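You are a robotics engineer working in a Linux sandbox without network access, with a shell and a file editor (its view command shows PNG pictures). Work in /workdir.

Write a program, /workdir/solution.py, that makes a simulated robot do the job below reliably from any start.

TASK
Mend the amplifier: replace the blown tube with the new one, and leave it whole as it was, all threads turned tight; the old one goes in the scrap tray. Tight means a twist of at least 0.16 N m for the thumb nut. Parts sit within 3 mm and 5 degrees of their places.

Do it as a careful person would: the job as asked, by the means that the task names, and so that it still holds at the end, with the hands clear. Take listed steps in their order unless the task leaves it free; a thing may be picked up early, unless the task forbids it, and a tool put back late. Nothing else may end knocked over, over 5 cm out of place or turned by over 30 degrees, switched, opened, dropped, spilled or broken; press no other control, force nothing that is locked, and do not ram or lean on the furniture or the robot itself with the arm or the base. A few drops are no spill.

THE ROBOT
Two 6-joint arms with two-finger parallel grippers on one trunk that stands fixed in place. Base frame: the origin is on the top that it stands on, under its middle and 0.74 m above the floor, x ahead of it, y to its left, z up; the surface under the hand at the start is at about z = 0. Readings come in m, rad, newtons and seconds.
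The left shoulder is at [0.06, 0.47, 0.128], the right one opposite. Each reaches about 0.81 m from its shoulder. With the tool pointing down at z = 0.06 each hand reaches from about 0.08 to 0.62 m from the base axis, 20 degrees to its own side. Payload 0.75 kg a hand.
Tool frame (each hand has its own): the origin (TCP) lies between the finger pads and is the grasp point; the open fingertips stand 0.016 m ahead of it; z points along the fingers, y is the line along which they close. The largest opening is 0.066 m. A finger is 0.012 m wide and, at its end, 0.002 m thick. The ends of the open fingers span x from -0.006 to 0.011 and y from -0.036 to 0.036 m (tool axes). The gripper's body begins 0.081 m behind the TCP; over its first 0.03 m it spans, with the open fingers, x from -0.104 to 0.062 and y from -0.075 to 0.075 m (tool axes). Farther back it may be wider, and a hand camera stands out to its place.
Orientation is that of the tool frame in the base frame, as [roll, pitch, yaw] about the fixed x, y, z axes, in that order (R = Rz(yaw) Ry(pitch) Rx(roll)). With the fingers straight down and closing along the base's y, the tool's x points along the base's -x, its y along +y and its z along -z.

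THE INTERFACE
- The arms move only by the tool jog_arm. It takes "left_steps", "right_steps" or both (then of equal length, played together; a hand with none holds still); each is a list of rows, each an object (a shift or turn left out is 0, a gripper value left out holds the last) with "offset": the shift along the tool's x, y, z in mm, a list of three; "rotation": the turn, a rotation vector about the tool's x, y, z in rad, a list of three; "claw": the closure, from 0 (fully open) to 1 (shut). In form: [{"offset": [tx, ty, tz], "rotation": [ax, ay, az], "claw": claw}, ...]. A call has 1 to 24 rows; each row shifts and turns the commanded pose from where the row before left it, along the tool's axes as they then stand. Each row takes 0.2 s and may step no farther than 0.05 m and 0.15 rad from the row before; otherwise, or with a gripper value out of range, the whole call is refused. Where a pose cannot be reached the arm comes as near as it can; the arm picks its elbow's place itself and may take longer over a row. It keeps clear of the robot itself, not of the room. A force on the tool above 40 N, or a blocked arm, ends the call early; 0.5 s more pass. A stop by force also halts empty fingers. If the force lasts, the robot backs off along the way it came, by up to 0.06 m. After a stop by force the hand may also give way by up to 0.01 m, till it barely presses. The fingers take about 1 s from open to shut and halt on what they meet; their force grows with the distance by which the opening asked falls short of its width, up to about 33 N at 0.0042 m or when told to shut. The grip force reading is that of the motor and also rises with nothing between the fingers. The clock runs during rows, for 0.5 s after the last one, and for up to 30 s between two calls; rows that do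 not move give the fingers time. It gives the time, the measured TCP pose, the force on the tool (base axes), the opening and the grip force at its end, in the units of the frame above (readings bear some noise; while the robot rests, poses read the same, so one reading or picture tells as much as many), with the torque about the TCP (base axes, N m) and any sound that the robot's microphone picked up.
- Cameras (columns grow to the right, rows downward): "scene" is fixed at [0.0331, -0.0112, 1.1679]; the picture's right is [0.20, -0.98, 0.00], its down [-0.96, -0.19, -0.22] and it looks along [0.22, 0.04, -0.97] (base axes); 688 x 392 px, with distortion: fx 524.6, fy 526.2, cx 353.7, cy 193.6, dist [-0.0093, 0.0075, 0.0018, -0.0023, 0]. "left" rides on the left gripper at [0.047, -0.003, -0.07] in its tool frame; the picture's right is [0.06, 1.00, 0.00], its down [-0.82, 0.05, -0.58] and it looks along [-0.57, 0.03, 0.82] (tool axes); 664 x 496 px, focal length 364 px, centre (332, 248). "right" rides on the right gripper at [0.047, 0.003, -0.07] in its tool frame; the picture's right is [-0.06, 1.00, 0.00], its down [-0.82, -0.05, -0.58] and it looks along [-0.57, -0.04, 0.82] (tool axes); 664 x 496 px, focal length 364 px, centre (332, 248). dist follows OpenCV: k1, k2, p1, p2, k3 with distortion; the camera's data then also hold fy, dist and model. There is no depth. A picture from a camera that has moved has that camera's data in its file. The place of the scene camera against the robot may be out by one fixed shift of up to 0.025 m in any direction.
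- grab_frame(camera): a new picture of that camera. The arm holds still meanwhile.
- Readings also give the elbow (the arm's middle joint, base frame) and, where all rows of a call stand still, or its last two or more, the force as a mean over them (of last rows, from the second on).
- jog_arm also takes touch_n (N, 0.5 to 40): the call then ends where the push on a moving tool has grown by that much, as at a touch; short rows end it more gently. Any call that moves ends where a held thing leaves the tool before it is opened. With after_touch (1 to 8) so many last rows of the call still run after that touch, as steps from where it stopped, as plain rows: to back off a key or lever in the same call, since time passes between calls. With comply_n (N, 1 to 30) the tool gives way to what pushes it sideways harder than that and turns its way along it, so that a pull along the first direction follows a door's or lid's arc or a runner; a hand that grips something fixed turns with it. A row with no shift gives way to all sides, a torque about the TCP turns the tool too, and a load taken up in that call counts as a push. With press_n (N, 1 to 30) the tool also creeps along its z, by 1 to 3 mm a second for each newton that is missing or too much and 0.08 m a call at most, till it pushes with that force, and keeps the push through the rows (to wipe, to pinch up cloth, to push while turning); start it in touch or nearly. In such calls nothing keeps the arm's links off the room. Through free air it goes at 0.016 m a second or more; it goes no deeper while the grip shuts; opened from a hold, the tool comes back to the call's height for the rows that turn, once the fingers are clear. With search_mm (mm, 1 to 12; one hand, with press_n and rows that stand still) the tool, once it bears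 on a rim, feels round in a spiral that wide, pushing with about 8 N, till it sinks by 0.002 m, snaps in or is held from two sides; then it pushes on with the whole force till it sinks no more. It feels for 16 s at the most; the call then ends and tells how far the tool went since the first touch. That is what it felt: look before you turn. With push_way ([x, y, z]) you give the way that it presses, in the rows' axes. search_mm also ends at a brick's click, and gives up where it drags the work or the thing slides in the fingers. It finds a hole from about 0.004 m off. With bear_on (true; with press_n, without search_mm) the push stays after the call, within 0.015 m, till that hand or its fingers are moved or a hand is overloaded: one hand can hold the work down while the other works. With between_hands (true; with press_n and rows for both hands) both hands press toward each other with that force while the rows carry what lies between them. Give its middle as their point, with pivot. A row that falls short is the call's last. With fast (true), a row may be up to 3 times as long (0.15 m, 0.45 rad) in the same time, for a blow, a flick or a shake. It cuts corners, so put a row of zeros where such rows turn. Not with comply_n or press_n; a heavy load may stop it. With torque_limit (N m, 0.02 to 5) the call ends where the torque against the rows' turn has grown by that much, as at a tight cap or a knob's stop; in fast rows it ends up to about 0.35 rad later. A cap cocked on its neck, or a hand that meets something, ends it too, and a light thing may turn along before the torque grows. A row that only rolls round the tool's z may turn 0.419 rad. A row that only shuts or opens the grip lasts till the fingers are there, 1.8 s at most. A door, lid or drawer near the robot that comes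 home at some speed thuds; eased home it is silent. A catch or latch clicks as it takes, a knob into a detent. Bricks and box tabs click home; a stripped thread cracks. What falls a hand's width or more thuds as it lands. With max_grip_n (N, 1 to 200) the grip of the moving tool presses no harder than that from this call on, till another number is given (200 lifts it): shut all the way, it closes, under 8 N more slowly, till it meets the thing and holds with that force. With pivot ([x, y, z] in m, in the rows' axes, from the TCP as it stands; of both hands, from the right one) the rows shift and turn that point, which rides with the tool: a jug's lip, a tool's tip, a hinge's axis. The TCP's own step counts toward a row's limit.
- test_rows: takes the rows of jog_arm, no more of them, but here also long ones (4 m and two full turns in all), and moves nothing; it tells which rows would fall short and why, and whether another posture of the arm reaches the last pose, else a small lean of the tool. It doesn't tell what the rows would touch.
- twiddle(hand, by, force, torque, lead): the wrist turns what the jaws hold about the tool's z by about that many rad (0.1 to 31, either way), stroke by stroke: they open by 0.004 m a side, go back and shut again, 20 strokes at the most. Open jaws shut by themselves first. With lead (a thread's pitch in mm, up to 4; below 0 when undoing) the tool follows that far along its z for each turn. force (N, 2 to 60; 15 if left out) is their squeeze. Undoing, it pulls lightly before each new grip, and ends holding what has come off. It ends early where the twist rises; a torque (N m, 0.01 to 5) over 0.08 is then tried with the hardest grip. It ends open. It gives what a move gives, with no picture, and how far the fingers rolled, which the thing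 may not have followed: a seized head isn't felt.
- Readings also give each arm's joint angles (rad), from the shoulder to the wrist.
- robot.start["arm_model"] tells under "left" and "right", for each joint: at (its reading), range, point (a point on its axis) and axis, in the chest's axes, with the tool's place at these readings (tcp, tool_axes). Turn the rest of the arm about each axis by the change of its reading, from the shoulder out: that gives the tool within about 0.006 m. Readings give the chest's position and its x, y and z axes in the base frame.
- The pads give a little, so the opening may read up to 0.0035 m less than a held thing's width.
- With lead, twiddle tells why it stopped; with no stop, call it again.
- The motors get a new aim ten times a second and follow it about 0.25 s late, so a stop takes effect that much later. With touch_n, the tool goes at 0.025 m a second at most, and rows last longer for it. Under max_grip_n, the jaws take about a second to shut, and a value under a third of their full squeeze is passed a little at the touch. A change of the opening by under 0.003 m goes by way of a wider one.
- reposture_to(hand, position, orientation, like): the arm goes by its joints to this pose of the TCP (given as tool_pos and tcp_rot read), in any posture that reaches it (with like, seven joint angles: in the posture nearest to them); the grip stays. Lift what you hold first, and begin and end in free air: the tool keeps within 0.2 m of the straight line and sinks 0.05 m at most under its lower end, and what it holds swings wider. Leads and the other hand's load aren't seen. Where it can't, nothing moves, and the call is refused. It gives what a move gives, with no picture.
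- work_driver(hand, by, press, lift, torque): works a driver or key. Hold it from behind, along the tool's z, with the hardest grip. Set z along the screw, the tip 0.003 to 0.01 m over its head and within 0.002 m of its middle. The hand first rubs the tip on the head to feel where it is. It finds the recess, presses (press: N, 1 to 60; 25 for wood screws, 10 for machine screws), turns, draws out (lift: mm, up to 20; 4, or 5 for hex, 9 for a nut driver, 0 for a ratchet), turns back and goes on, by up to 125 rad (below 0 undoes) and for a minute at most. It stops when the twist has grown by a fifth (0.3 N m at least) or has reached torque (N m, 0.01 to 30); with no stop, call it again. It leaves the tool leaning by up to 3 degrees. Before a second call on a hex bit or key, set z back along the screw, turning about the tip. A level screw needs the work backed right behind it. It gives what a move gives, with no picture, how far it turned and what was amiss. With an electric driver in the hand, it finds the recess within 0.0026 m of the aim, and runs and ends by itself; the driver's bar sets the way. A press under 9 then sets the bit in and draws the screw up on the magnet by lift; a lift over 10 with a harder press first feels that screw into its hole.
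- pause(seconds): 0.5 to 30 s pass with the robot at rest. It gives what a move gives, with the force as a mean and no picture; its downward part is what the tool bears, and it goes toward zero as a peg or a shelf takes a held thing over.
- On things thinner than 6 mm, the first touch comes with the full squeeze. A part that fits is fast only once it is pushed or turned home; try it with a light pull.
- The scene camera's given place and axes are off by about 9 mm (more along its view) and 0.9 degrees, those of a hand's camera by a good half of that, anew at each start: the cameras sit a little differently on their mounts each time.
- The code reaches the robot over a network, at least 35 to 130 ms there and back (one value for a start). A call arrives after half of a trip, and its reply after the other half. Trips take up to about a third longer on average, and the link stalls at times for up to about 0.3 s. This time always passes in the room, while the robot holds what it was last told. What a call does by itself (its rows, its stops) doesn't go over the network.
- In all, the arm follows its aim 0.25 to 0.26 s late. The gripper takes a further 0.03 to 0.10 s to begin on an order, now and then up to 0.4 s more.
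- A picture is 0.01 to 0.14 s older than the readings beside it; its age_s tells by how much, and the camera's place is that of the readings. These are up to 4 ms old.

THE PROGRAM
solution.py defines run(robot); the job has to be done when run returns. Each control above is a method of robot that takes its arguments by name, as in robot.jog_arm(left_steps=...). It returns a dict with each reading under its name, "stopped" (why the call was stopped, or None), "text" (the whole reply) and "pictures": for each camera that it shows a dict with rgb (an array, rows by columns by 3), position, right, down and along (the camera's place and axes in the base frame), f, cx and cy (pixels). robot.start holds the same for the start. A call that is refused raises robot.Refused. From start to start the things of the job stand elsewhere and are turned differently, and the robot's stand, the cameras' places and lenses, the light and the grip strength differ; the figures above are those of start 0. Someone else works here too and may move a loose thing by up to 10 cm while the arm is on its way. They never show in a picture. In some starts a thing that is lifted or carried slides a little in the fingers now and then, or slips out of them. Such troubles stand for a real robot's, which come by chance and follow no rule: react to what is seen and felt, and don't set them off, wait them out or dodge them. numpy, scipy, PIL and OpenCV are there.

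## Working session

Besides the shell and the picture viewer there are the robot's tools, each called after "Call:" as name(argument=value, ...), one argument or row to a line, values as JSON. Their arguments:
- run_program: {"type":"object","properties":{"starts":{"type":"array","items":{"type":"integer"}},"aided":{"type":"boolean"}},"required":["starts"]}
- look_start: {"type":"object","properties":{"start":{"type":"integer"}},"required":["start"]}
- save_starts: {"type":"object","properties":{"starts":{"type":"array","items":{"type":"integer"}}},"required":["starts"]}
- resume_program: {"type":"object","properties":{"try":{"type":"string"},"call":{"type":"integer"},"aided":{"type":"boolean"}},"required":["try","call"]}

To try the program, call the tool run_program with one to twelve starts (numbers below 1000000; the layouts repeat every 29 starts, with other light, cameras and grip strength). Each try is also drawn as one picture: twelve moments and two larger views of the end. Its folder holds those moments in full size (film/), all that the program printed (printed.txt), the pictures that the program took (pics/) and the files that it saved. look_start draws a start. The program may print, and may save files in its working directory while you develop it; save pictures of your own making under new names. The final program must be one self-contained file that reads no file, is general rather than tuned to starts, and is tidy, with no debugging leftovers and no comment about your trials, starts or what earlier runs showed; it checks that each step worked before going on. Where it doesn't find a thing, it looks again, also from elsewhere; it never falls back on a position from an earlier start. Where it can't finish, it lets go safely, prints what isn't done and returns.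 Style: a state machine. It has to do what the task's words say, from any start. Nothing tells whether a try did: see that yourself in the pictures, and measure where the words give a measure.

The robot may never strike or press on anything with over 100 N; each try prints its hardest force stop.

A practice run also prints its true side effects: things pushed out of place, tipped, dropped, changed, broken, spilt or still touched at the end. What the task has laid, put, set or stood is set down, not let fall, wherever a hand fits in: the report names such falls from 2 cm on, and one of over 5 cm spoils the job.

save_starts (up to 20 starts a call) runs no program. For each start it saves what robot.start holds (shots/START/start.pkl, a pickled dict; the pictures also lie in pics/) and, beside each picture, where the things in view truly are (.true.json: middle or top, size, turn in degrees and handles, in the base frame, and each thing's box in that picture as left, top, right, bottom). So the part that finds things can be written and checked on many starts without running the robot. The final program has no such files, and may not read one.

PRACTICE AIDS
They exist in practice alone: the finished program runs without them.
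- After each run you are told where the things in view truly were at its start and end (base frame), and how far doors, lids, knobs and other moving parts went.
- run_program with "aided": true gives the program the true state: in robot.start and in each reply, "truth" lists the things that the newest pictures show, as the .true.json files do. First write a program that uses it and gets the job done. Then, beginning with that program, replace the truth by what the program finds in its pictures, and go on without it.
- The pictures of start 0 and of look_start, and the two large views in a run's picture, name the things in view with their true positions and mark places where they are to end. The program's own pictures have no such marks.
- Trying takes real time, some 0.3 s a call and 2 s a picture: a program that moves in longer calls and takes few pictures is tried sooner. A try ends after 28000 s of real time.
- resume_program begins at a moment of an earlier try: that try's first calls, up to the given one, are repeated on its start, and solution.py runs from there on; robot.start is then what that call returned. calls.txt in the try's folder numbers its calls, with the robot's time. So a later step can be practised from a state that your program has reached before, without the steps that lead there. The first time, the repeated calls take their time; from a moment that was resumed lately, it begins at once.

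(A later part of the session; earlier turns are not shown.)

```bash
cd /workdir && cat src/10_* src/20_* src/30_*
```

```text
"""Replace the blown tube of the amplifier.

The job is a state machine (class Job, at the end).  Things are found by fitting outlines of
their known shapes to the pictures.  The same fits calibrate the arms' joints and the hand
cameras while the job runs, so poses below are true poses unless they are called readings.
"""
import collections
import copy
import functools
import itertools
import math

import cv2
import numpy as np
from numpy.linalg import inv, norm
from scipy.spatial import ConvexHull
from scipy.spatial.transform import Rotation

MM = 0.001
DEG = math.pi / 180
UP = np.array([0.0, 0.0, 1.0])


class Trouble(Exception):
    """A step did not work."""


# ---------------------------------------------------------------- geometry

def turn(vector):
    return cv2.Rodrigues(np.asarray(vector, float))[0]


def turn_of(matrix):
    return Rotation.from_matrix(matrix[:3, :3]).as_rotvec()


def frame(rotation=None, at=(0, 0, 0)):
    pose = np.eye(4)
    if rotation is not None:
        pose[:3, :3] = rotation
    pose[:3, 3] = at
    return pose


def step_pose(step):
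    return frame(turn(step[:3]), step[3:])


def pose_step(pose):
    return np.r_[turn_of(pose), pose[:3, 3]]


def flat_pose(x, y, yaw, z=0.0):
    return frame(turn(UP * yaw), (x, y, z))


def apply(pose, points):
    return np.asarray(points) @ pose[:3, :3].T + pose[:3, 3]


def spun(pose, angle):
    """The pose turned about its own z."""
    return pose @ flat_pose(0, 0, angle)


def shifted(pose, shift):
    return frame(pose[:3, :3], pose[:3, 3] + shift)


def raised(pose, height):
    return shifted(pose, UP * height)


def swung(pose, vector, centre):
    """The pose turned by a rotation vector about a point."""
    rotation = turn(vector)
    return frame(rotation, centre - rotation @ centre) @ pose


def unit(vectors):
    return vectors / np.maximum(norm(vectors, axis=-1, keepdims=True), 1e-12)


def wrap(angle):
    return (angle + math.pi) % (2 * math.pi) - math.pi


def bearing(vector):
    return math.atan2(vector[1], vector[0])


def level(angle):
    return np.array([math.cos(angle), math.sin(angle), 0.0])


def turn_between(a, b):
    """The shortest rotation vector that takes direction a to direction b."""
    axis = np.cross(a, b)
    return unit(axis) * math.atan2(norm(axis), np.dot(a, b))


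def split(pose, axis=UP):
    """How the pose's z leans from this axis (a rotation vector), and its yaw with the lean undone."""
    lean = turn_between(axis, pose[:3, 2])
    return lean, bearing(turn(-lean) @ pose[:3, 0] * axis[2])


def circle(count):
    return wrap(np.arange(count) * 2 * math.pi / count)


def ramp(value, zero, one):
    return np.clip((value - zero) / (one - zero), 0, 1)


def hand_pose(at, heading, tilt=0.0):
    """Fingers down, the camera looking toward heading; tilt leans the fingers that way."""
    return frame(turn(UP * heading) @ turn([0, -tilt, 0]) @ np.diag([-1.0, 1.0, -1.0]), at)


class Solid:
    """The convex hull of points, rounded by a radius.  Without a colour it only hides things."""

    def __init__(self, points, colour=None, radius=0.0):
        self.points, self.colour, self.radius = np.asarray(points, float), colour, radius
        hull = ConvexHull(self.points)
        faces = hull.equations
        face, corner = np.nonzero(hull.neighbors > np.arange(len(faces))[:, None])
        other = hull.neighbors[face, corner]
        sharp = (faces[face, :3] * faces[other, :3]).sum(1) < 0.99999
        self.edges = np.c_[hull.simplices[face, corner - 1], hull.simplices[face, corner - 2]][sharp]
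        self.sides = faces[np.c_[face, other][sharp]]
        self.planes = np.unique(faces.round(7), axis=0)
        self.middle = self.points.mean(0)
        self.size = norm(self.points - self.middle, axis=1).max() + radius

    def moved(self, pose):
        result, back = copy.copy(self), inv(pose)
        result.points, result.middle = apply(pose, self.points), apply(pose, self.middle)
        result.sides, result.planes = self.sides @ back, self.planes @ back
        return result

    def outline(self, eye, gap):
        """Points of the outline seen from eye, gap rad apart, and their outward normals."""
        facing = self.sides[..., :3] @ eye + self.sides[..., 3] > 0
        a, b = self.points[self.edges[facing[:, 0] != facing[:, 1]].T]
        normal = unit(np.cross(a - eye, b - eye))
        normal *= -np.sign(normal @ (self.middle - eye))[:, None]
        count = np.maximum(1, np.round(norm(unit(a - eye) - unit(b - eye), axis=1) / gap)).astype(int)
        edge = np.repeat(np.arange(len(a)), count)
        share = (np.arange(len(edge)) - (np.cumsum(count) - count)[edge] + 0.5) / count[edge]
        return a[edge] + (b - a)[edge] * share[:, None] + normal[edge] * self.radius, normal[edge]

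    def blocks(self, eye, points, length=1.0):
        """Which rays from eye through the points meet the solid, up to length times as far."""
        slope = (points - eye) @ self.planes[:, :3].T
        room = self.radius - self.planes[:, :3] @ eye - self.planes[:, 3]
        cut = room / np.where(abs(slope) < 1e-12, 1e-12, slope)
        enter = np.where(slope < 0, cut, 0).max(1, initial=0)
        leave = np.where(slope >= 0, cut, length).min(1, initial=length)
        return enter < leave

    def distance(self, points):
        """A lower bound of the points' distances, below zero inside."""
        return (points @ self.planes[:, :3].T + self.planes[:, 3]).max(-1) - self.radius


def box(xs, ys, zs, colour=None, radius=0.0):
    """A box from its ranges in mm."""
    ranges = [(low + radius, high - radius) for low, high in (xs, ys, zs)]
    return Solid(np.array(list(itertools.product(*ranges))) * MM, colour, radius * MM)


def lathe(profile, colour=None, at=(0, 0), sides=20):
    """An upright round solid from (radius, height) pairs in mm."""
    ring = np.array([level(a) for a in circle(sides)]) / math.cos(math.pi / sides)
    return Solid(np.vstack([ring * r + [*at, z] for r, z in profile]) * MM, colour)


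def rod(a, b, radius, colour=None, sides=8):
    """A round bar between two points, in mm."""
    a, way = np.asarray(a), np.subtract(b, a)
    bar = lathe([(radius, 0), (radius, norm(way))], colour, sides=sides)
    return bar.moved(frame(turn(turn_between(UP, way)), a * MM))


def placed(solids, pose):
    return [solid.moved(pose) for solid in solids]


def corners(solids):
    return np.vstack([solid.points for solid in solids])


def filling(solids, gap=0.016):
    """The solids' corners, and points about gap apart between them."""
    share = np.linspace(0, 1, 17)[:, None, None, None]
    inner = np.vstack([(s.points * share + s.points[:, None] * (1 - share)).reshape(-1, 3) for s in solids])
    cells = np.round(inner / gap) @ [1, 1e3, 1e6]
    return np.vstack([corners(solids), inner[np.unique(cells, return_index=True)[1]]])


# ---------------------------------------------------------------- shapes
# The amplifier's frame is on the table under the middle socket, x toward the transformers.
# A loose thing's frame is at its foot.  A tube's red stripe faces along its -x.

TABLE_RGB = np.array([116, 145, 112])
DECK = 58 * MM
STUD_Y = 126 * MM
THREAD_PITCH = 1 * MM
THREAD_TURNS = 6

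CHASSIS = [
    box((-40, 120), (-150, 150), (8, 58), 'red', 4),
    box((73.7, 98.3), (-109.5, -30.5), (58, 123.5), 'dark'),
    box((73.7, 98.3), (44.5, 105.5), (58, 111.3), 'dark'),
    box((58, 114), (-104, -36), (58, 118)),
    box((58, 114), (49, 101), (58, 106)),
    lathe([(13.2, 109.7), (13.2, 110)], 'light', (90, 4)),
    lathe([(13.2, 58), (9, 100)], None, (90, 4)),
    box((-41, -40), (-143, 143), (0, 49)),
    box((-53, -40), (10, 85), (22, 44)),
]
STUD = [lathe([(2.75, 0), (2.75, 9.5)], 'light', sides=10)]
TUBE_BODY = [
    lathe([(4, 0), (9, 2), (9, 12)], sides=8),
    lathe([(15.95, 12), (15.95, 30)], 'black'),
    lathe([(15.8, 30), (13, 34)], 'grey'),
    lathe([(6, 34), (6, 68)], sides=6),
]
BALL = np.array([(1, 69), (1, 71), (0.94, 77), (0.78, 82.2), (0.53, 86), (0.22, 88)])
OLD_TUBE = TUBE_BODY + [lathe(BALL * (14.55, 1), 'grey')]
NEW_TUBE = TUBE_BODY + [lathe(BALL * (13.95, 1), 'grey')]
UNDER_CAGE = [
    lathe([(16.1, 58), (16.1, 70)], 'light'),
    lathe([(16.1, 58), (16.1, 70)], 'light', (0, -56)),
    lathe([(15.5, 71), (14.3, 135), (6, 145)], None, (0, -56), 10),
    lathe([(11.9, 62), (11.9, 108)], 'light', (0, 56)),
    lathe([(14.3, 58), (14.3, 62)], 'light', (0, 56)),
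]
CAGE = [
    box((-29, 29), (-88, 88), (0, 98), 'dark'),
    box((-16, 16), (-140, 140), (0, 2), 'dark'),
    box((-6, 6), (-52, 52), (98, 131)),
]
NUT = [
    lathe([(12.4, 6), (12.4, 15)], 'brass'),
    lathe([(6, 0), (6, 6)], 'brass', sides=10),
    lathe([(3.15, 15), (3.15, 15.05)], 'black', sides=12),
]
TRAY = [Solid(corners([lathe([(12.6, z), (12.6, z + 0.1)], None, (x * a, y * b), 12)
                       for x, y, z in ((50, 29, 0), (57.5, 32, 31.5)) for a in (1, -1) for b in (1, -1)]), 'yellow')]
TRAY_WALLS = [box(*sides, (0, 32), 'yellow') for sides in (
    ((-70, -65), (-45, 45)), ((65, 70), (-45, 45)), ((-70, 70), (-45, -40)), ((-70, 70), (40, 45)))]
TRAY_FLOOR = 4 * MM

TUBE_SEAT = flat_pose(0, 0, 0, 59 * MM)
CAGE_SEAT = flat_pose(0, 0, 0, DECK)
NUT_SEATS = dict(left=flat_pose(0, STUD_Y, -90 * DEG, 60 * MM), right=flat_pose(0, -STUD_Y, 90 * DEG, 60 * MM))

# The robot's trunk in the base frame, and a gripper's body in its tool frame.
TRUNK = [
    lathe([(50, 0), (50, 35)], 'grey'),
    box((-33, 33), (-33, 33), (35, 70)),
    lathe([(30, 70), (25, 100)], sides=8),
    rod((-2, 0, 100), (-69, 0, 300), 16.3, 'dark', 16),
    rod((-67, 0, 295), (-190, 0, 660), 23),
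]
GRIPPER = [
    box((-40, 32), (-75, 75), (-110, -81)),
    box((-104, 0), (-22, 22), (-150, -101)),
    box((32, 62), (-16, 16), (-95, -70)),
    box((-38, 38), (-38, 38), (-235, -110)),
]


def finger_solids(width, colour='black', whole=False):
    """The fingers in the tool frame: their tapered ends, or the whole of them."""
    layers = [((-0.3, 9.4), (-0.55, 1.1), 14.6), ((-14.9, 18.3), (3.1, 21.0), -30.0)]
    if whole:
        layers += [((-22, 23), (4.5, 27), -47.0), ((-28, -10), (6.3, 27), -70.0)]
    points = np.array([[x, y, z] for xs, ys, z in layers for x in xs for y in ys]) * MM + [0, width / 2, 0]
    return [Solid(points * [1, side, 1], colour) for side in (1, -1)]


# ---------------------------------------------------------------- vision

def sample(image, pixels):
    pixels = pixels.astype(np.float32)
    return cv2.remap(image, pixels[..., 0], pixels[..., 1], cv2.INTER_LINEAR, borderMode=cv2.BORDER_REPLICATE)


def paint_hull(mask, pixels, margin):
    hull = cv2.convexHull(pixels.clip(-9000, 9000).round().astype(np.int32))
    cv2.fillConvexPoly(mask, hull, 1)
    cv2.polylines(mask, [hull], True, 1, max(1, 2 * margin))


class View:
    """A picture, its colour classes (0 to 1 a pixel) and its camera."""

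    def __init__(self, picture):
        rgb, self.focal = np.ascontiguousarray(picture['rgb']), picture['f']
        self.centre = np.array([picture['cx'], picture['cy']]) - 0.5
        self.size = np.array(rgb.shape[1::-1])
        if 'dist' in picture:
            lens = np.array([[self.focal, 0, self.centre[0]], [0, picture['fy'], self.centre[1]], [0, 0, 1]])
            plain = lens.copy()
            plain[1, 1] = self.focal
            rgb = cv2.undistort(rgb, lens, np.array(picture['dist'], float), None, plain)
        axes = np.c_[picture['right'], picture['down'], picture['along']]
        self.pose = frame(Rotation.from_matrix(axes).as_matrix(), picture['position'])
        self.image = cv2.GaussianBlur(rgb.astype(np.float32), (0, 0), 0.8)
        self.hidden = np.zeros(rgb.shape[:2], np.uint8)
        self.maps = self.classify()

    def hues(self):
        r, g, b = np.moveaxis(self.image + 6, 2, 0)
        return np.log(r / g), np.log(g / b), self.image.max(2)

    def balance(self):
        """Even out colour cast and brightness by the green table."""
        warm, gold, value = self.hues()
        table = self.image[(warm < 0) & (gold - warm > 0.3) & (value > 60)]
        if len(table) > 0.01 * value.size:
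            self.image *= (TABLE_RGB / np.percentile(table, 70, axis=0)).clip(0.7, 1.4).astype(np.float32)

    def classify(self):
        glare = ramp(self.image[..., 0], 215, 240)
        self.balance()
        warm, gold, value = self.hues()
        green = ramp(gold - warm, 0.17, 0.33) * ramp(warm, -0.02, -0.1) * ramp(value, 22, 40)
        red = ramp(warm - gold, 0.1, 0.32) * ramp(gold, 0.4, 0.22)
        yellow = ramp(gold, 0.4, 0.7) * ramp(warm, -0.1, 0) * ramp(warm, 0.65, 0.5)
        grey = np.clip(1 - green - red - yellow, 0, 1)
        return dict(green=green, red=red, yellow=yellow, black=ramp(value, 70, 45),
                    dark=grey * ramp(value, 125, 95), light=grey * ramp(value, 95, 125), grey=grey,
                    brass=np.maximum(ramp(gold, 0.4, 0.7) * ramp(warm, -0.15, -0.05), glare),
                    crimson=ramp(warm - 1.5 * gold, 0.3, 0.6),
                    white=grey * ramp(value, 110, 140) * ramp(warm + gold, 0.35, 0.25))

    def pixels(self, points):
        """Pixels of points that are given in the camera's frame."""
        return points[..., :2] / np.maximum(points[..., 2:], 1e-3) * self.focal + self.centre

    def project(self, points):
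        return self.pixels(apply(inv(self.pose), points))

    def shows(self, pixels, margin=4):
        inside = ((pixels > margin) & (pixels < self.size - 1 - margin)).all(-1)
        column, row = np.moveaxis(np.clip(pixels, 0, self.size - 1).astype(int), -1, 0)
        return inside & (self.hidden[row, column] < 0.5)

    def on_plane(self, pixel, height):
        ray = self.pose[:3, :3] @ np.r_[(pixel - self.centre) / self.focal, 1]
        return self.pose[:3, 3] + ray * (height - self.pose[2, 3]) / min(ray[2], -1e-3)

    def cover(self, solids, margin):
        """The part of the picture that these solids cover."""
        mask, back = np.zeros_like(self.hidden), inv(self.pose)
        for solid in solids:
            seen = apply(back, solid.points)
            if seen[:, 2].min() > 0:
                paint_hull(mask, self.pixels(seen), margin)
        return mask

    def outline(self, camera, solids, others=(), keep=None):
        """Visible outline points, normals and colours; camera is the pose in the solids' frame."""
        eye = camera[:3, 3]
        gaps = [np.clip(0.25 * s.size / norm(s.middle - eye), 2 / self.focal, 6 / self.focal) for s in solids]
        parts = [(*s.outline(eye, gaps[k]), k) for k, s in enumerate(solids) if s.colour]
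        points, normals = (np.vstack([part[i] for part in parts]) for i in (0, 1))
        owner = np.concatenate([np.full(len(part[0]), part[2]) for part in parts])
        colours = np.array([s.colour or '' for s in solids])[owner]
        seen = apply(inv(camera), points)
        good = (seen[:, 2] > 0.01) & self.shows(self.pixels(seen))
        if keep:
            good &= keep(points)
        aside = normals * seen[:, 2:] * 3 / self.focal
        near, rays = eye + (points - eye) * 0.985, unit(points - eye)
        for k, solid in enumerate([*solids, *others]):
            way = solid.middle - eye
            i = np.flatnonzero(good & (owner != k) & (way @ way - (rays @ way) ** 2 < (solid.size + 0.008) ** 2))
            if len(i):
                alike = (colours[i] == solid.colour) | (solid.colour is None)
                good[i] = ~(solid.blocks(eye, near[i] - aside[i]) | solid.blocks(eye, near[i] + aside[i])
                            | alike & solid.blocks(eye, points[i] + aside[i], 9))
        return points[good], normals[good], colours[good]

    def merits(self, solids, pose, shifts, others=()):
        """How well the colours end at the solids' outline for each shift, summed; and its length."""
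        camera = inv(pose) @ self.pose
        points, normals, colours = self.outline(camera, solids, placed(others, inv(pose)))
        if not len(points):
            return np.zeros(len(shifts)), 0
        moved = self.project(apply(pose, points)[:, None] + shifts)
        aside = 2.5 * unit((normals @ camera[:3, :3])[:, None, :2])
        return (self.classes_at(moved - aside, colours) - self.classes_at(moved + aside, colours)).sum(0), len(points)

    def classes_at(self, pixels, colours):
        """Each row of pixels looked up in the map of that row's colour."""
        found = np.zeros(pixels.shape[:2], np.float32)
        for colour in set(colours):
            found[colours == colour] = sample(self.maps[colour], pixels[colours == colour])
        return found

    def find_edges(self, pixels, ways, colours, reach):
        """How far along ways each colour ends, in pixels, and whether it does so within reach."""
        across = ways[:, None, ::-1] * [1, -1]

        def shades_along(line):
            return sum(sample(self.image, line + across * a) for a in (-1.5, 0, 1.5)) / 3

        def fall(values, half):
            kernel = np.r_[np.ones(half), 0, -np.ones(half)].astype(np.float32) / half
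            return cv2.filter2D(values, -1, kernel[None])[:, 4:-4]

        steps = np.arange(-reach - 4, reach + 5.0)
        line, steps = pixels[:, None] + ways[:, None] * steps[:, None], steps[4:-4]
        sharpness = norm(fall(np.log(shades_along(line) + 12), 2), axis=2)
        drop = fall(self.classes_at(line, colours), 4) + 0.8 * sharpness / (sharpness + 0.25)
        best = (drop - 0.25 * abs(steps) / reach).argmax(1)
        offset = steps[best]
        for _ in range(2):
            shades = shades_along(pixels[:, None] + ways[:, None] * (offset[:, None] + np.arange(-3, 3.1, 0.5))[..., None])
            outer = shades[:, -2:].mean(1, keepdims=True)
            change = shades[:, :2].mean(1, keepdims=True) - outer
            contrast = (change ** 2).sum(2) + 1e-6
            offset = offset + 6.5 * ((((shades - outer) * change).sum(2) / contrast).clip(0, 1).mean(1) - 0.5)
        plain = contrast[:, 0] > np.clip(0.25 * shades.mean((1, 2)), 5, 10) ** 2
        return offset, plain & (drop[np.arange(len(best)), best] > 0.5)


class Fit:
    """Fits unknowns x (prior: zero mean, covariance cov) so that outlines meet the pictures' edges.

    camera(view, x) is the camera's pose in the frame of the solids.  The results are x, cov,
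    count (outline points that lie on an edge) and score (their share).
    """

    def __init__(self, views, solids, camera, cov, others=(), keep=None, tries=3):
        self.views, self.solids, self.camera, self.others, self.keep = views, solids, camera, others, keep
        values, vectors = np.linalg.eigh(cov)
        self.root = vectors * np.sqrt(values.clip(0))
        results = [self.refine(start) for start in self.starts(tries)]
        self.score, self.count, white, information = max(results, key=lambda r: r[0] - 0.002 * r[2] @ r[2])
        self.x, self.cov = self.root @ white, self.root @ inv(information) @ self.root.T

    def linearise(self, view, white):
        """Outline pixels, their normals and colours, and how they move with the whitened unknowns."""
        x = self.root @ white
        camera = self.camera(view, x)
        back = inv(camera)
        moves = np.array([back @ self.camera(view, x + 1e-5 * e) for e in np.eye(len(x))])
        moves = np.c_[moves[:, 2, 1], moves[:, 0, 2], moves[:, 1, 0], moves[:, :3, 3]].T / 1e-5 @ self.root
        points, normals, colours = view.outline(camera, self.solids, self.others, self.keep)
        seen = apply(back, points)
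        flow = -np.cross(moves[:3].T, seen[:, None]) - moves[3:].T
        depth = seen[:, None, 2:]
        flow = (flow[..., :2] - flow[..., 2:] * seen[:, None, :2] / depth) * view.focal / depth
        return view.pixels(seen), unit((normals @ camera[:3, :3])[:, :2]), colours, flow

    def starts(self, tries):
        """The most promising of many draws from the prior."""
        draws = np.random.default_rng(0).normal(0, 1.2, (2500, self.root.shape[1]))
        draws[0] = 0
        merit, widest = -0.002 * (draws ** 2).sum(1) * 6 / draws.shape[1], 0.0
        for view in self.views:
            pixels, ways, colours, flow = self.linearise(view, draws[0])
            if len(pixels):
                spread = math.sqrt((flow ** 2).sum((1, 2)).mean() / 2)
                widest = max(widest, spread)
                moved = pixels[:, None] + np.einsum('kn,pnc->pkc', draws, flow, optimize=True)
                for band in (2, np.clip(spread / 3, 3, 9)):
                    aside = ways[:, None] * band
                    drop = view.classes_at(moved - aside, colours) - view.classes_at(moved + aside, colours)
                    merit += drop.mean(0) / len(self.views)
        return draws[:1] if widest < 2 else draws[np.argsort(-merit)[:tries]]

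    def refine(self, white):
        for reach in (10, 7, 4, 3, 3):
            offsets, slopes, total = [np.zeros(0)], [np.zeros((0, len(white)))], 0
            for view in self.views:
                pixels, ways, colours, flow = self.linearise(view, white)
                total += len(pixels)
                if len(pixels):
                    offset, found = view.find_edges(pixels, ways, colours, reach)
                    offsets.append(offset[found])
                    slopes.append((flow * ways[:, None]).sum(2)[found])
            misses, slopes = np.concatenate(offsets), np.vstack(slopes)
            scale = max(1.0, reach / 2.5)
            for _ in range(4):
                weight = 0.5 / (1 + (misses / scale) ** 2) ** 2 / scale ** 2
                information = slopes.T @ (slopes * weight[:, None]) + np.eye(len(white))
                change = np.linalg.solve(information, slopes.T @ (weight * misses) - white)
                white, misses = white + change, misses - slopes @ change
        count = int((abs(misses) < 1.5).sum())
        return count / max(total, 10), count, white, information


def fit_thing(views, solids, guess, turns, shifts, others=(), axes=None, tries=3):
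    """Fit a pose.  turns (degrees) and shifts (mm) are the guess's spreads, upright or in these axes."""
    axes = frame(None, guess[:3, 3]) if axes is None else axes
    rest, spread = inv(axes) @ guess, np.r_[np.multiply(turns, DEG), np.multiply(shifts, MM)]
    fit = Fit(views, solids, lambda view, x: inv(axes @ step_pose(x) @ rest) @ view.pose, np.diag(spread ** 2),
              placed(others, inv(guess)), tries=tries)
    fit.pose = axes @ step_pose(fit.x) @ rest
    fit.merit = merits(views, solids, fit.pose, np.zeros((1, 3)), others)[0]
    return fit


def merits(views, solids, pose, shifts, others=()):
    sums, lengths = zip(*(view.merits(solids, pose, shifts, others) for view in views))
    return sum(sums) / (sum(lengths) + 8)


def blobs(mask, least):
    """(area, middle) of the mask's patches, the largest first."""
    _, _, stats, middles = cv2.connectedComponentsWithStats(mask.astype(np.uint8))
    order = np.argsort(-stats[1:, 4]) + 1
    return [(stats[k, 4], middles[k]) for k in order if stats[k, 4] >= least]


def table_grid(xs, ys, pitch, height=0.0):
    x, y = np.meshgrid(np.arange(*xs, pitch), np.arange(*ys, pitch), indexing='ij')
    return np.stack([x, y, np.full_like(x, height)], -1)


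def find_amplifier(view, solids):
    """The fit of the amplifier in one picture, or None."""
    spots = table_grid((0, 0.65), (-0.6, 0.6), 0.008, DECK).reshape(-1, 3)
    spots = spots[view.shows(view.project(spots))]
    if len(spots) < 10:
        return None
    spread = 0.06 * view.focal / np.median(norm(spots - view.pose[:3, 3], axis=1))
    redness = sample(cv2.GaussianBlur(view.maps['crimson'], (0, 0), spread), view.project(spots)[None])[0]
    spots = spots[np.argsort(-redness)[:1500]]
    guesses = []
    for yaw in circle(48):
        pose = flat_pose(*(spots[0] - 0.04 * level(yaw))[:2], yaw)
        merit = merits([view], solids, pose, spots - spots[0])
        guesses.append((merit.max(), shifted(pose, spots[merit.argmax()] - spots[0])))
    guesses.sort(key=lambda guess: -guess[0])
    fits = [fit_thing([view], solids, pose, (0.5, 0.5, 4), (8, 8, 3), tries=1) for _, pose in guesses[:5]]
    return max((fit for fit in fits if fit.score > 0.35 and fit.count > 22), key=lambda fit: fit.count, default=None)
```

```bash
cd /workdir && cat src/40_* src/50_*
```

```text
# ---------------------------------------------------------------- arms

LIGHT, FIRM, HARD = 10, 20, 200     # grip limits in N


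class Calibration:
    """A Kalman filter over the amplifier's place, the arms' joint errors and the cameras' errors."""

    OFFSET, SLACK, MOUNT = slice(0, 6), slice(6, 12), slice(12, 18)
    SLACK_SPREAD = np.array([0.15, 0.1, 0.1, 0.25, 0.25, 0.25]) * DEG
    DRIFT = np.array([0.05, 0.15, 0.2, 0.3, 0.3, 0.1]) * DEG

    def __init__(self):
        arm = np.r_[np.full(6, 2 * DEG), self.SLACK_SPREAD, np.full(3, 0.35 * DEG), 4 * MM, 4 * MM, 8 * MM]
        scene = np.r_[np.full(3, 0.7 * DEG), 8 * MM, 8 * MM, 16 * MM]
        self.x = np.zeros(45)
        self.cov = np.diag(np.r_[np.zeros(3), arm, arm, scene] ** 2)
        self.index = dict(left=np.arange(3, 21), right=np.arange(21, 39), scene=np.arange(39, 45))

    @property
    def amplifier(self):
        return flat_pose(*self.x[:3])

    def set_amplifier(self, pose, spread):
        self.x[:3] = *pose[:2, 3], bearing(pose[:3, 0])
        self.cov[:3, :3] += np.diag([spread, spread, 3 * spread]) ** 2

    def age(self, side, travel):
        """Let the joint errors wander over this much joint travel."""
        slack, offset = self.index[side][self.SLACK], self.index[side][self.OFFSET]
        kept = np.exp(-0.1 - abs(travel) / 0.03)
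        self.x[slack] *= kept
        self.cov[slack] *= kept[:, None]
        self.cov[:, slack] *= kept
        self.cov[slack, slack] += self.SLACK_SPREAD ** 2 * (1 - kept ** 2)
        self.cov[offset, offset] += self.DRIFT ** 2 * min(norm(travel[:5]), 1.5)

    def update(self, view, solids, camera, least_score, **options):
        fit = Fit([view], solids, lambda _, x: camera(self.x + x), self.cov, **options)
        good = fit.score >= least_score and fit.count >= 20
        if good:
            self.x, self.cov = self.x + fit.x, fit.cov
        return good


class Lag:
    """Learns how far each joint trails its command: by a sag, and by friction along its way."""

    FRICTION = np.array([2.5, 7.5, 6.5, 3.0, 3.5, 2.5]) * 1e-3

    def __init__(self):
        self.x = np.c_[np.zeros(6), self.FRICTION]
        self.cov = np.array([np.diag([5e-3, 0.4 * friction]) ** 2 for friction in self.FRICTION])

    def lead(self, way):
        return self.x[:, 0] + self.x[:, 1] * way

    def doubt(self, spread):
        self.cov[:, 0, 0] += spread ** 2

    def learn(self, way, travel, lag):
        self.doubt(1e-3 + 0.02 * min(norm(travel), 0.4))
        for k in np.flatnonzero(abs(way) == 1):
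            slope = np.array([1, way[k]])
            noise = 1.2e-3 + 0.02 * min(norm(travel), 0.3)
            gain = self.cov[k] @ slope / (slope @ self.cov[k] @ slope + noise ** 2)
            self.x[k] += gain * np.clip(lag[k] - slope @ self.x[k], -0.025, 0.025)
            self.cov[k] -= np.outer(gain, slope @ self.cov[k])
        self.x = self.x.clip([-0.07, 0], [0.07, 0.03])


class Arm:
    """One arm: its kinematics, its moves and its camera."""

    UPPER, ELBOW_SET, FOREARM, HAND = 0.3, 0.05955, 0.3, 0.1997
    LOWEST = np.array([-3.05, -1.81, 0.5, -3.05, 0.1, -3.05])
    PASSABLE = np.array([-3.05, -1.81, 0.38, -3.05, 0.1, -3.05])
    HIGHEST = np.array([3.05, 1.22, 3.1, 3.05, 2.199, 3.05])
    WIDEST = 66 * MM

    def __init__(self, robot, side, calibration):
        self.robot, self.side, self.calibration = robot, side, calibration
        start = robot.start
        self.shoulder = np.add(start['chest position'], start['arm_model'][side]['point'][1]).round(3)
        mirror = 1 if side == 'left' else -1
        axes = [[0.06 * mirror, -0.8165, -0.5742], [0.9982, 0.049 * mirror, 0.0345 * mirror], [0, -0.5752, 0.818]]
        self.stated_mount = frame(Rotation.from_matrix(axes).as_matrix(), (0.0473, -0.003 * mirror, -0.069))
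        self.signs = np.array([-mirror, 1, 1, -mirror, 1, -mirror])
        self.sounds = ''
        self.note(start)
        self.aim = self.joints.copy()
        self.lag = Lag()
        self.joints_at_picture = self.joints
        self.held = None

    # ---- kinematics

    def forward(self, q):
        base = turn(UP * q[0])
        upper, fore = base @ turn([0, q[1], 0]), base @ turn([0, q[1] + q[2], 0])
        tool = fore @ turn(UP * q[3]) @ turn([0, q[4], 0]) @ turn(UP * q[5])
        wrist = self.shoulder + upper @ [self.ELBOW_SET, 0, self.UPPER] + fore[:, 2] * self.FOREARM
        return frame(tool, wrist + tool[:, 2] * self.HAND)

    def links(self, q):
        """Where the shoulder, the elbow and the wrist are."""
        elbow = self.shoulder + turn(UP * q[0]) @ turn([0, q[1], 0]) @ [self.ELBOW_SET, 0, self.UPPER]
        return np.array([self.shoulder, elbow, apply(self.forward(q), (0, 0, -self.HAND))])

    def solids(self):
        """The whole arm as it stands."""
        shoulder, elbow, wrist = self.links(self.joints + self.offsets()) / MM
        return (placed(GRIPPER + finger_solids(self.width, None, whole=True), self.pose)
                + [lathe([(110, 0), (50, 150)], None, shoulder[:2], 8), rod(shoulder, elbow, 55), rod(elbow, wrist, 40)])

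    def inverse(self, pose):
        """Joint angles, elbow up; out of reach the elbow comes out straight."""
        wrist = pose[:3, 3] - self.HAND * pose[:3, 2] - self.shoulder
        out, span, upper = norm(wrist[:2]), norm(wrist), math.hypot(self.UPPER, self.ELBOW_SET)
        bend = math.acos(np.clip((upper ** 2 + span ** 2 - self.FOREARM ** 2) / (2 * upper * span), -1, 1))
        lift = math.atan2(out, wrist[2]) - bend
        fore = math.atan2(out - upper * math.sin(lift), wrist[2] - upper * math.cos(lift))
        lift -= math.atan2(self.ELBOW_SET, self.UPPER)
        m = (turn(UP * bearing(wrist)) @ turn([0, fore, 0])).T @ pose[:3, :3]
        return np.array([bearing(wrist), lift, fore - lift, math.atan2(m[1, 2], m[0, 2]),
                         math.acos(np.clip(m[2, 2], -1, 1)), math.atan2(m[2, 1], -m[2, 0])])

    def errors(self, x=None):
        return (self.calibration.x if x is None else x)[self.calibration.index[self.side]]

    def offsets(self, x=None):
        return self.errors(x)[Calibration.OFFSET] + self.errors(x)[Calibration.SLACK]

    def mount(self, x=None):
        return self.stated_mount @ step_pose(self.errors(x)[Calibration.MOUNT])

    @property
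    def pose(self):
        return self.forward(self.joints + self.offsets())

    def leeway(self, pose, lowest=LOWEST):
        """How far, in rad, the nearest joint is from its limit; below zero out of reach."""
        q = self.inverse(pose) - self.offsets()
        return min((q - lowest).min(), (self.HIGHEST - q).min())

    def outward(self, pose):
        return (pose[:3, 3] - self.shoulder) * [1, 1, 0]

    def drawn_in(self, pose, reach):
        """The pose, brought within this reach of the arm's base."""
        out = self.outward(pose)
        return shifted(pose, unit(out) * min(reach - norm(out), 0))

    def leaned(self, pose):
        """The pose, with the fingers leaned away from the shoulder as far as its reach needs."""
        axis = np.cross(unit(self.outward(pose)), UP)
        for lean in np.arange(0, 60) * DEG:
            result = swung(pose, axis * lean, pose[:3, 3])
            q = self.inverse(result) - self.offsets()
            if q[2] > self.LOWEST[2] and q[4] < self.HIGHEST[4] - 0.03:
                return result
        return pose

    # ---- moves

    def note(self, reply):
        self.reply = reply
        self.joints = np.delete(reply[f'{self.side}_joint angles'], 2) * self.signs
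        self.width = reply[f'{self.side}_width']
        self.force = np.array(reply[f'{self.side}_force'])
        self.torque = np.array(reply[f'{self.side}_ft_torque'])
        self.sounds += str(reply.get('heard', ''))

    @property
    def twist(self):
        """The torque against tightening: the lesser of those about the vertical and the tool's axis."""
        return min(self.torque @ UP, -self.torque @ self.pose[:3, 2])

    def lose_aim(self):
        """The robot has changed the commanded pose by itself: take it to be where the arm is."""
        self.aim = self.joints.copy()
        self.lag.x[:, 0] = 0
        self.lag.doubt(0.01)

    def play(self, rows, may_stop=False, **options):
        """Play rows.  A stop is a trouble unless it is awaited, and so is an emptied hand."""
        for first in range(0, len(rows), 24):
            self.note(self.robot.jog_arm(**{f'{self.side}_steps': rows[first:first + 24]}, **options))
            if self.reply['stopped'] or 'press_n' in options:
                self.lose_aim()
            if self.held and self.width < 0.4 * self.held.WIDTH:
                thing = self.held
                thing.hand_to(None)
                thing.sure = False
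                raise Trouble(f'the {thing.name} left the fingers')
            if self.reply['stopped'] and not may_stop:
                raise Trouble(f'the {self.side} hand was stopped: {self.reply["stopped"]}')

    def between(self, first, last, pace, spin=0.14):
        """Poses on the straight way between two sets of joint angles; the wrist rolls as it must."""
        ends = []
        for q in (first, last):
            pose = self.forward(q)
            lean, heading = split(pose, -UP)
            ends.append(np.r_[pose[:3, 3], lean, q[0] - q[5] + wrap(heading - q[0] + q[5])])
        change = ends[1] - ends[0]
        count = max(1, math.ceil(norm(change[:3]) / pace), math.ceil((norm(change[3:6]) + abs(change[6])) / spin))
        return [frame(turn(s[3:6]), s[:3]) @ hand_pose((0, 0, 0), s[6]) for s in np.linspace(*ends, count + 1)]

    def rows_to(self, aim, pace=0.035):
        way, self.aim = self.between(self.aim, aim, pace), aim
        steps = [pose_step(inv(a) @ b) for a, b in zip(way, way[1:])]
        return [dict(offset=(s[3:] / MM).tolist(), rotation=s[:3].tolist()) for s in steps]

    def roll_rows(self, angle, spin=0.418):
        count = max(1, math.ceil(abs(angle) / spin))
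        self.aim = self.aim + [0, 0, 0, 0, 0, angle]
        return [dict(rotation=[0.0, 0.0, float(angle / count)])] * count

    def move(self, pose, pace=0.035, free=True, **options):
        """Go straight to a pose, leading each joint by its lag, which a free move also learns."""
        goal = self.inverse(pose) - self.offsets()
        if norm(self.forward(goal + self.offsets()) - pose) > 1 * MM:
            raise Trouble(f'the {self.side} hand cannot reach {pose[:3, 3].round(3)}')
        travel = goal - self.joints
        way = np.sign(travel) * (abs(travel) > 1.0e-3)
        ahead = goal + self.lag.lead(way)
        self.play(self.rows_to(ahead, pace) + [{}] + self.rows_to(goal + self.lag.lead(0.3 * way)), **options)
        if free:
            self.lag.learn(way, travel, ahead - self.joints)

    def miss(self, pose, point=(0, 0, 0)):
        """From where a point of the tool is to where it would be at this pose."""
        return apply(pose, point) - apply(self.pose, point)

    def settle(self, pose, within=0.8 * MM, point=(0, 0, 0), tries=4):
        """Move slowly in free air till a point of the tool is in place; heights count half."""
        for _ in range(tries):
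            self.move(pose, 0.012)
            if norm(self.miss(pose, point) * [1, 1, 0.5]) < within:
                break

    def relax(self):
        """Stop pushing on whatever the hand touches."""
        self.play(self.rows_to(self.joints + self.lag.lead(0)))

    def lower(self, pose, depth):
        """Go down from a pose in small steps till something bears the hand."""
        for down in np.arange(2.5 * MM, depth, 2.5 * MM):
            before, goal = self.pose[2, 3], raised(pose, -down)
            self.move(goal, 4 * MM, free=False)
            if self.miss(goal)[2] < -2 * MM and before - self.pose[2, 3] < 1.5 * MM and self.force[2] > 3:
                break
        self.relax()

    def press(self, force, **options):
        self.play([{}] * 8, may_stop=True, press_n=force, push_way=(-self.pose[2, :3]).tolist(), **options)

    def rise(self, height, pace=0.015):
        self.move(self.leaned(raised(self.pose, height)), pace)

    def opening(self, width):
        return dict(claw=float(np.clip(1 - width / self.WIDEST, 0, 1)))

    def open(self, width=WIDEST):
        if self.held:
            self.held.hand_to(None)
        self.play([self.opening(width)])

    def grip(self):
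        self.play([dict(claw=1.0), {}], max_grip_n=HARD)

    def stroke(self, back, angle, squeeze, **options):
        """Open a little, roll back, shut on the nut and roll it by an angle."""
        rows = [self.opening(Nut.OPENING)] + self.roll_rows(back) + [{}, dict(claw=1.0)] + self.roll_rows(angle)
        self.play(rows, max_grip_n=squeeze, **options)

    # ---- camera

    def view_of(self, picture):
        view = View(picture)
        self.calibration.age(self.side, self.joints - self.joints_at_picture)
        self.joints_at_picture = self.joints
        view.pose = self.pose @ self.mount()
        return view

    def see_fingers(self, view):
        """Learn the camera's place on the hand from the fingers' outlines."""
        def keep(points):
            return points[:, 2] > np.where(points[:, 0] < 0, -22 * MM, -12 * MM)
        return self.calibration.update(view, finger_solids(self.width), self.mount, 0.65, keep=keep)


# ---------------------------------------------------------------- loose things

def tipped(angles, count):
    return [turn(level(way) * angle * DEG) for angle in angles for way in circle(count)]


def tilt_of(grasp):
    return math.atan2(-grasp[2, 0], -grasp[2, 2])


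def heading_of(grasp):
    return wrap(bearing(grasp[:3, 1]) - math.pi / 2)


class Thing:
    """A loose thing.  Its pose is kept in the frame of the hand that holds it, else of the amplifier."""

    COLOUR, LEAST_SCORE, SIGHT = 'grey', 0.5, 0.19
    RESTS = [np.eye(3)]

    def __init__(self, name, solids, arm, seat=None, seated=True):
        self.name, self.solids, self.arm, self.seat = name, solids, arm, seat
        self.points = filling(solids)
        self.middle = (self.points.min(0) + self.points.max(0)) / 2
        self.local, self.sure = (seat, True) if seated else (None, False)
        self.holder = None

    @property
    def parent(self):
        return self.holder.pose if self.holder else self.arm.calibration.amplifier

    @property
    def pose(self):
        return self.parent @ self.local

    @pose.setter
    def pose(self, pose):
        self.local = inv(self.parent) @ pose

    @property
    def centre(self):
        return apply(self.pose, self.middle)

    @property
    def upright(self):
        return self.pose[2, 2] > math.cos(10 * DEG)

    def hand_to(self, arm):
        pose = self.pose
        if self.holder:
            self.holder.held = None
        self.holder, self.pose = arm, pose
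        if arm:
            arm.held = self

    def offset(self, goal):
        """How far the foot is beside, and how far above, a pose in the amplifier's frame."""
        foot = self.points[self.points[:, 2] < 1 * MM]
        gaps = apply(self.pose, foot) - apply(self.arm.calibration.amplifier @ goal, foot)
        return norm(gaps.mean(0)[:2]), gaps[:, 2].max()

    def near_seat(self, beside, above):
        return self.sure and self.upright and all(np.less(self.offset(self.seat), (beside, above)))

    def obstacle(self):
        return placed(self.solids, self.pose)

    def seat_for(self, grasp):
        """Its place in the amplifier if it can be fitted with this grasp, else None."""
        return self.seat

    def study(self, views, moved):
        """Read from the pictures what its outline does not tell."""

    @staticmethod
    def headings(pose, count):
        """Headings, in a round thing's frame, at which the fingers close level."""
        steepest = bearing(pose[2]) if abs(pose[2, 2]) < math.cos(5 * DEG) else 0.0
        return [h for h in steepest + circle(count) if abs(pose[2, :3] @ level(h + math.pi / 2)) < 0.1]


class Nut(Thing):
    COLOUR, LEAST_SCORE, WIDTH, OPENING, ROOM, ENTRY = 'brass', 0.55, 23 * MM, 34 * MM, 7 * MM, 16 * MM
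    RESTS = [np.eye(3)] + tipped((90,), 12) + tipped((180,), 1)
    turns, tight = THREAD_TURNS, True

    @property
    def seated(self):
        return self.near_seat(3.5 * MM, 9 * MM)

    @property
    def done(self):
        return self.tight

    @staticmethod
    def grasp(heading, tilt):
        return hand_pose((0, 0, 11.5 * MM), heading, tilt * DEG) @ frame(None, (0, 0, -11 * MM))

    def grasps(self, pose):
        return [(abs(tilt - 15) / 20, self.grasp(heading, tilt))
                for heading in self.headings(pose, 24) for tilt in (15, 22, 0, 35, 50)]

    def seat_for(self, grasp):
        return spun(self.seat, -heading_of(grasp)) if 6 * DEG < tilt_of(grasp) < 30 * DEG else None


class Tube(Thing):
    LEAST_SCORE, WIDTH, OPENING, ROOM, ENTRY = 0.42, 28 * MM, 46 * MM, 35 * MM, 16 * MM
    RESTS = [np.eye(3)] + tipped((30,), 12) + tipped((90,), 24)
    marked = True

    @property
    def seated(self):
        return self.near_seat(4 * MM, 5 * MM)

    @property
    def done(self):
        return self.seated and self.marked and abs(split(self.local)[1]) < 3.5 * DEG

    def grasps(self, pose):
        """Grasps on the glass; the best one is along it, with the camera on the stripe's side."""
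        found = []
        for heading in self.headings(pose, 24):
            found.append((1.5 * abs(wrap(heading)), hand_pose((0, 0, 66 * MM), heading) @ frame(None, (-2 * MM, 0, 0))))
            found += [(5 + abs(tilt) / 40 + 0.5 * (tilt < 0),
                       hand_pose((0, 0, 58 * MM), heading, tilt * DEG) @ frame(None, (-3 * MM, 0, -7 * MM)))
                      for tilt in (15, 30, 45, 60, -15, -30, -45, -55)]
        return found

    def seat_for(self, grasp):
        suits = self.marked and abs(tilt_of(grasp)) < 12 * DEG and abs(heading_of(grasp)) < 50 * DEG
        return self.seat if suits else None

    def study(self, views, moved):
        """Turn the pose about its axis so that the red stripe is where the pictures show it."""
        self.marked &= not moved
        angles = circle(180)
        normals = -np.array([level(a) for a in angles])
        points = normals[:, None] * 15.8 * MM + UP * np.array([18, 21, 24])[:, None] * MM
        for view in views:
            eye = apply(inv(self.pose), view.pose[:3, 3])
            pixels = view.project(apply(self.pose, points))
            sight = eye - points[:, 1]
            facing = ((unit(sight[:, :2]) * normals[:, :2]).sum(1) > 0.3) & ((unit(sight) * normals).sum(1) > 0.08)
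            r, g, _ = np.moveaxis(sample(view.image, pixels).mean(1) + 10, 1, 0)
            red = np.log(r / g)
            ridge = (red - np.maximum(np.roll(red, 7), np.roll(red, -7))) * (facing & view.shows(pixels).all(1))
            if ridge.max() > 0.18 and norm(eye) < 0.35:
                weights = (ridge - ridge.max() / 2).clip(0) * (abs(wrap(angles - angles[ridge.argmax()])) < 0.2)
                self.pose, self.marked = spun(self.pose, bearing(-weights @ normals)), True


class Cage(Thing):
    COLOUR, WIDTH, OPENING, ROOM, ENTRY = 'dark', 6.3 * MM, 36 * MM, 45 * MM, 16 * MM
    RESTS, SIGHT = [turn(UP * yaw / 2) for yaw in circle(18)], 0.3

    @property
    def seated(self):
        return self.near_seat(3.5 * MM, 3.5 * MM)

    done = seated

    def offset(self, goal):
        holes = np.array([(0, STUD_Y, 0), (0, -STUD_Y, 0)])
        gaps = apply(self.pose, holes) - apply(self.arm.calibration.amplifier @ goal, holes)
        return norm(gaps[:, :2], axis=1).max(), gaps[:, 2].max()

    def grasps(self, pose):
        return [(0, hand_pose((0, 0, 124 * MM), math.pi / 2))]


class Tray(Thing):
    COLOUR = 'yellow'
    RESTS, SIGHT = Cage.RESTS, 0.26

    def obstacle(self):
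        return placed(TRAY_WALLS, self.pose)

    def holds(self, thing):
        return thing.sure and not thing.holder and all(abs(apply(inv(self.pose), thing.centre)) < (0.055, 0.035, 0.052))
```

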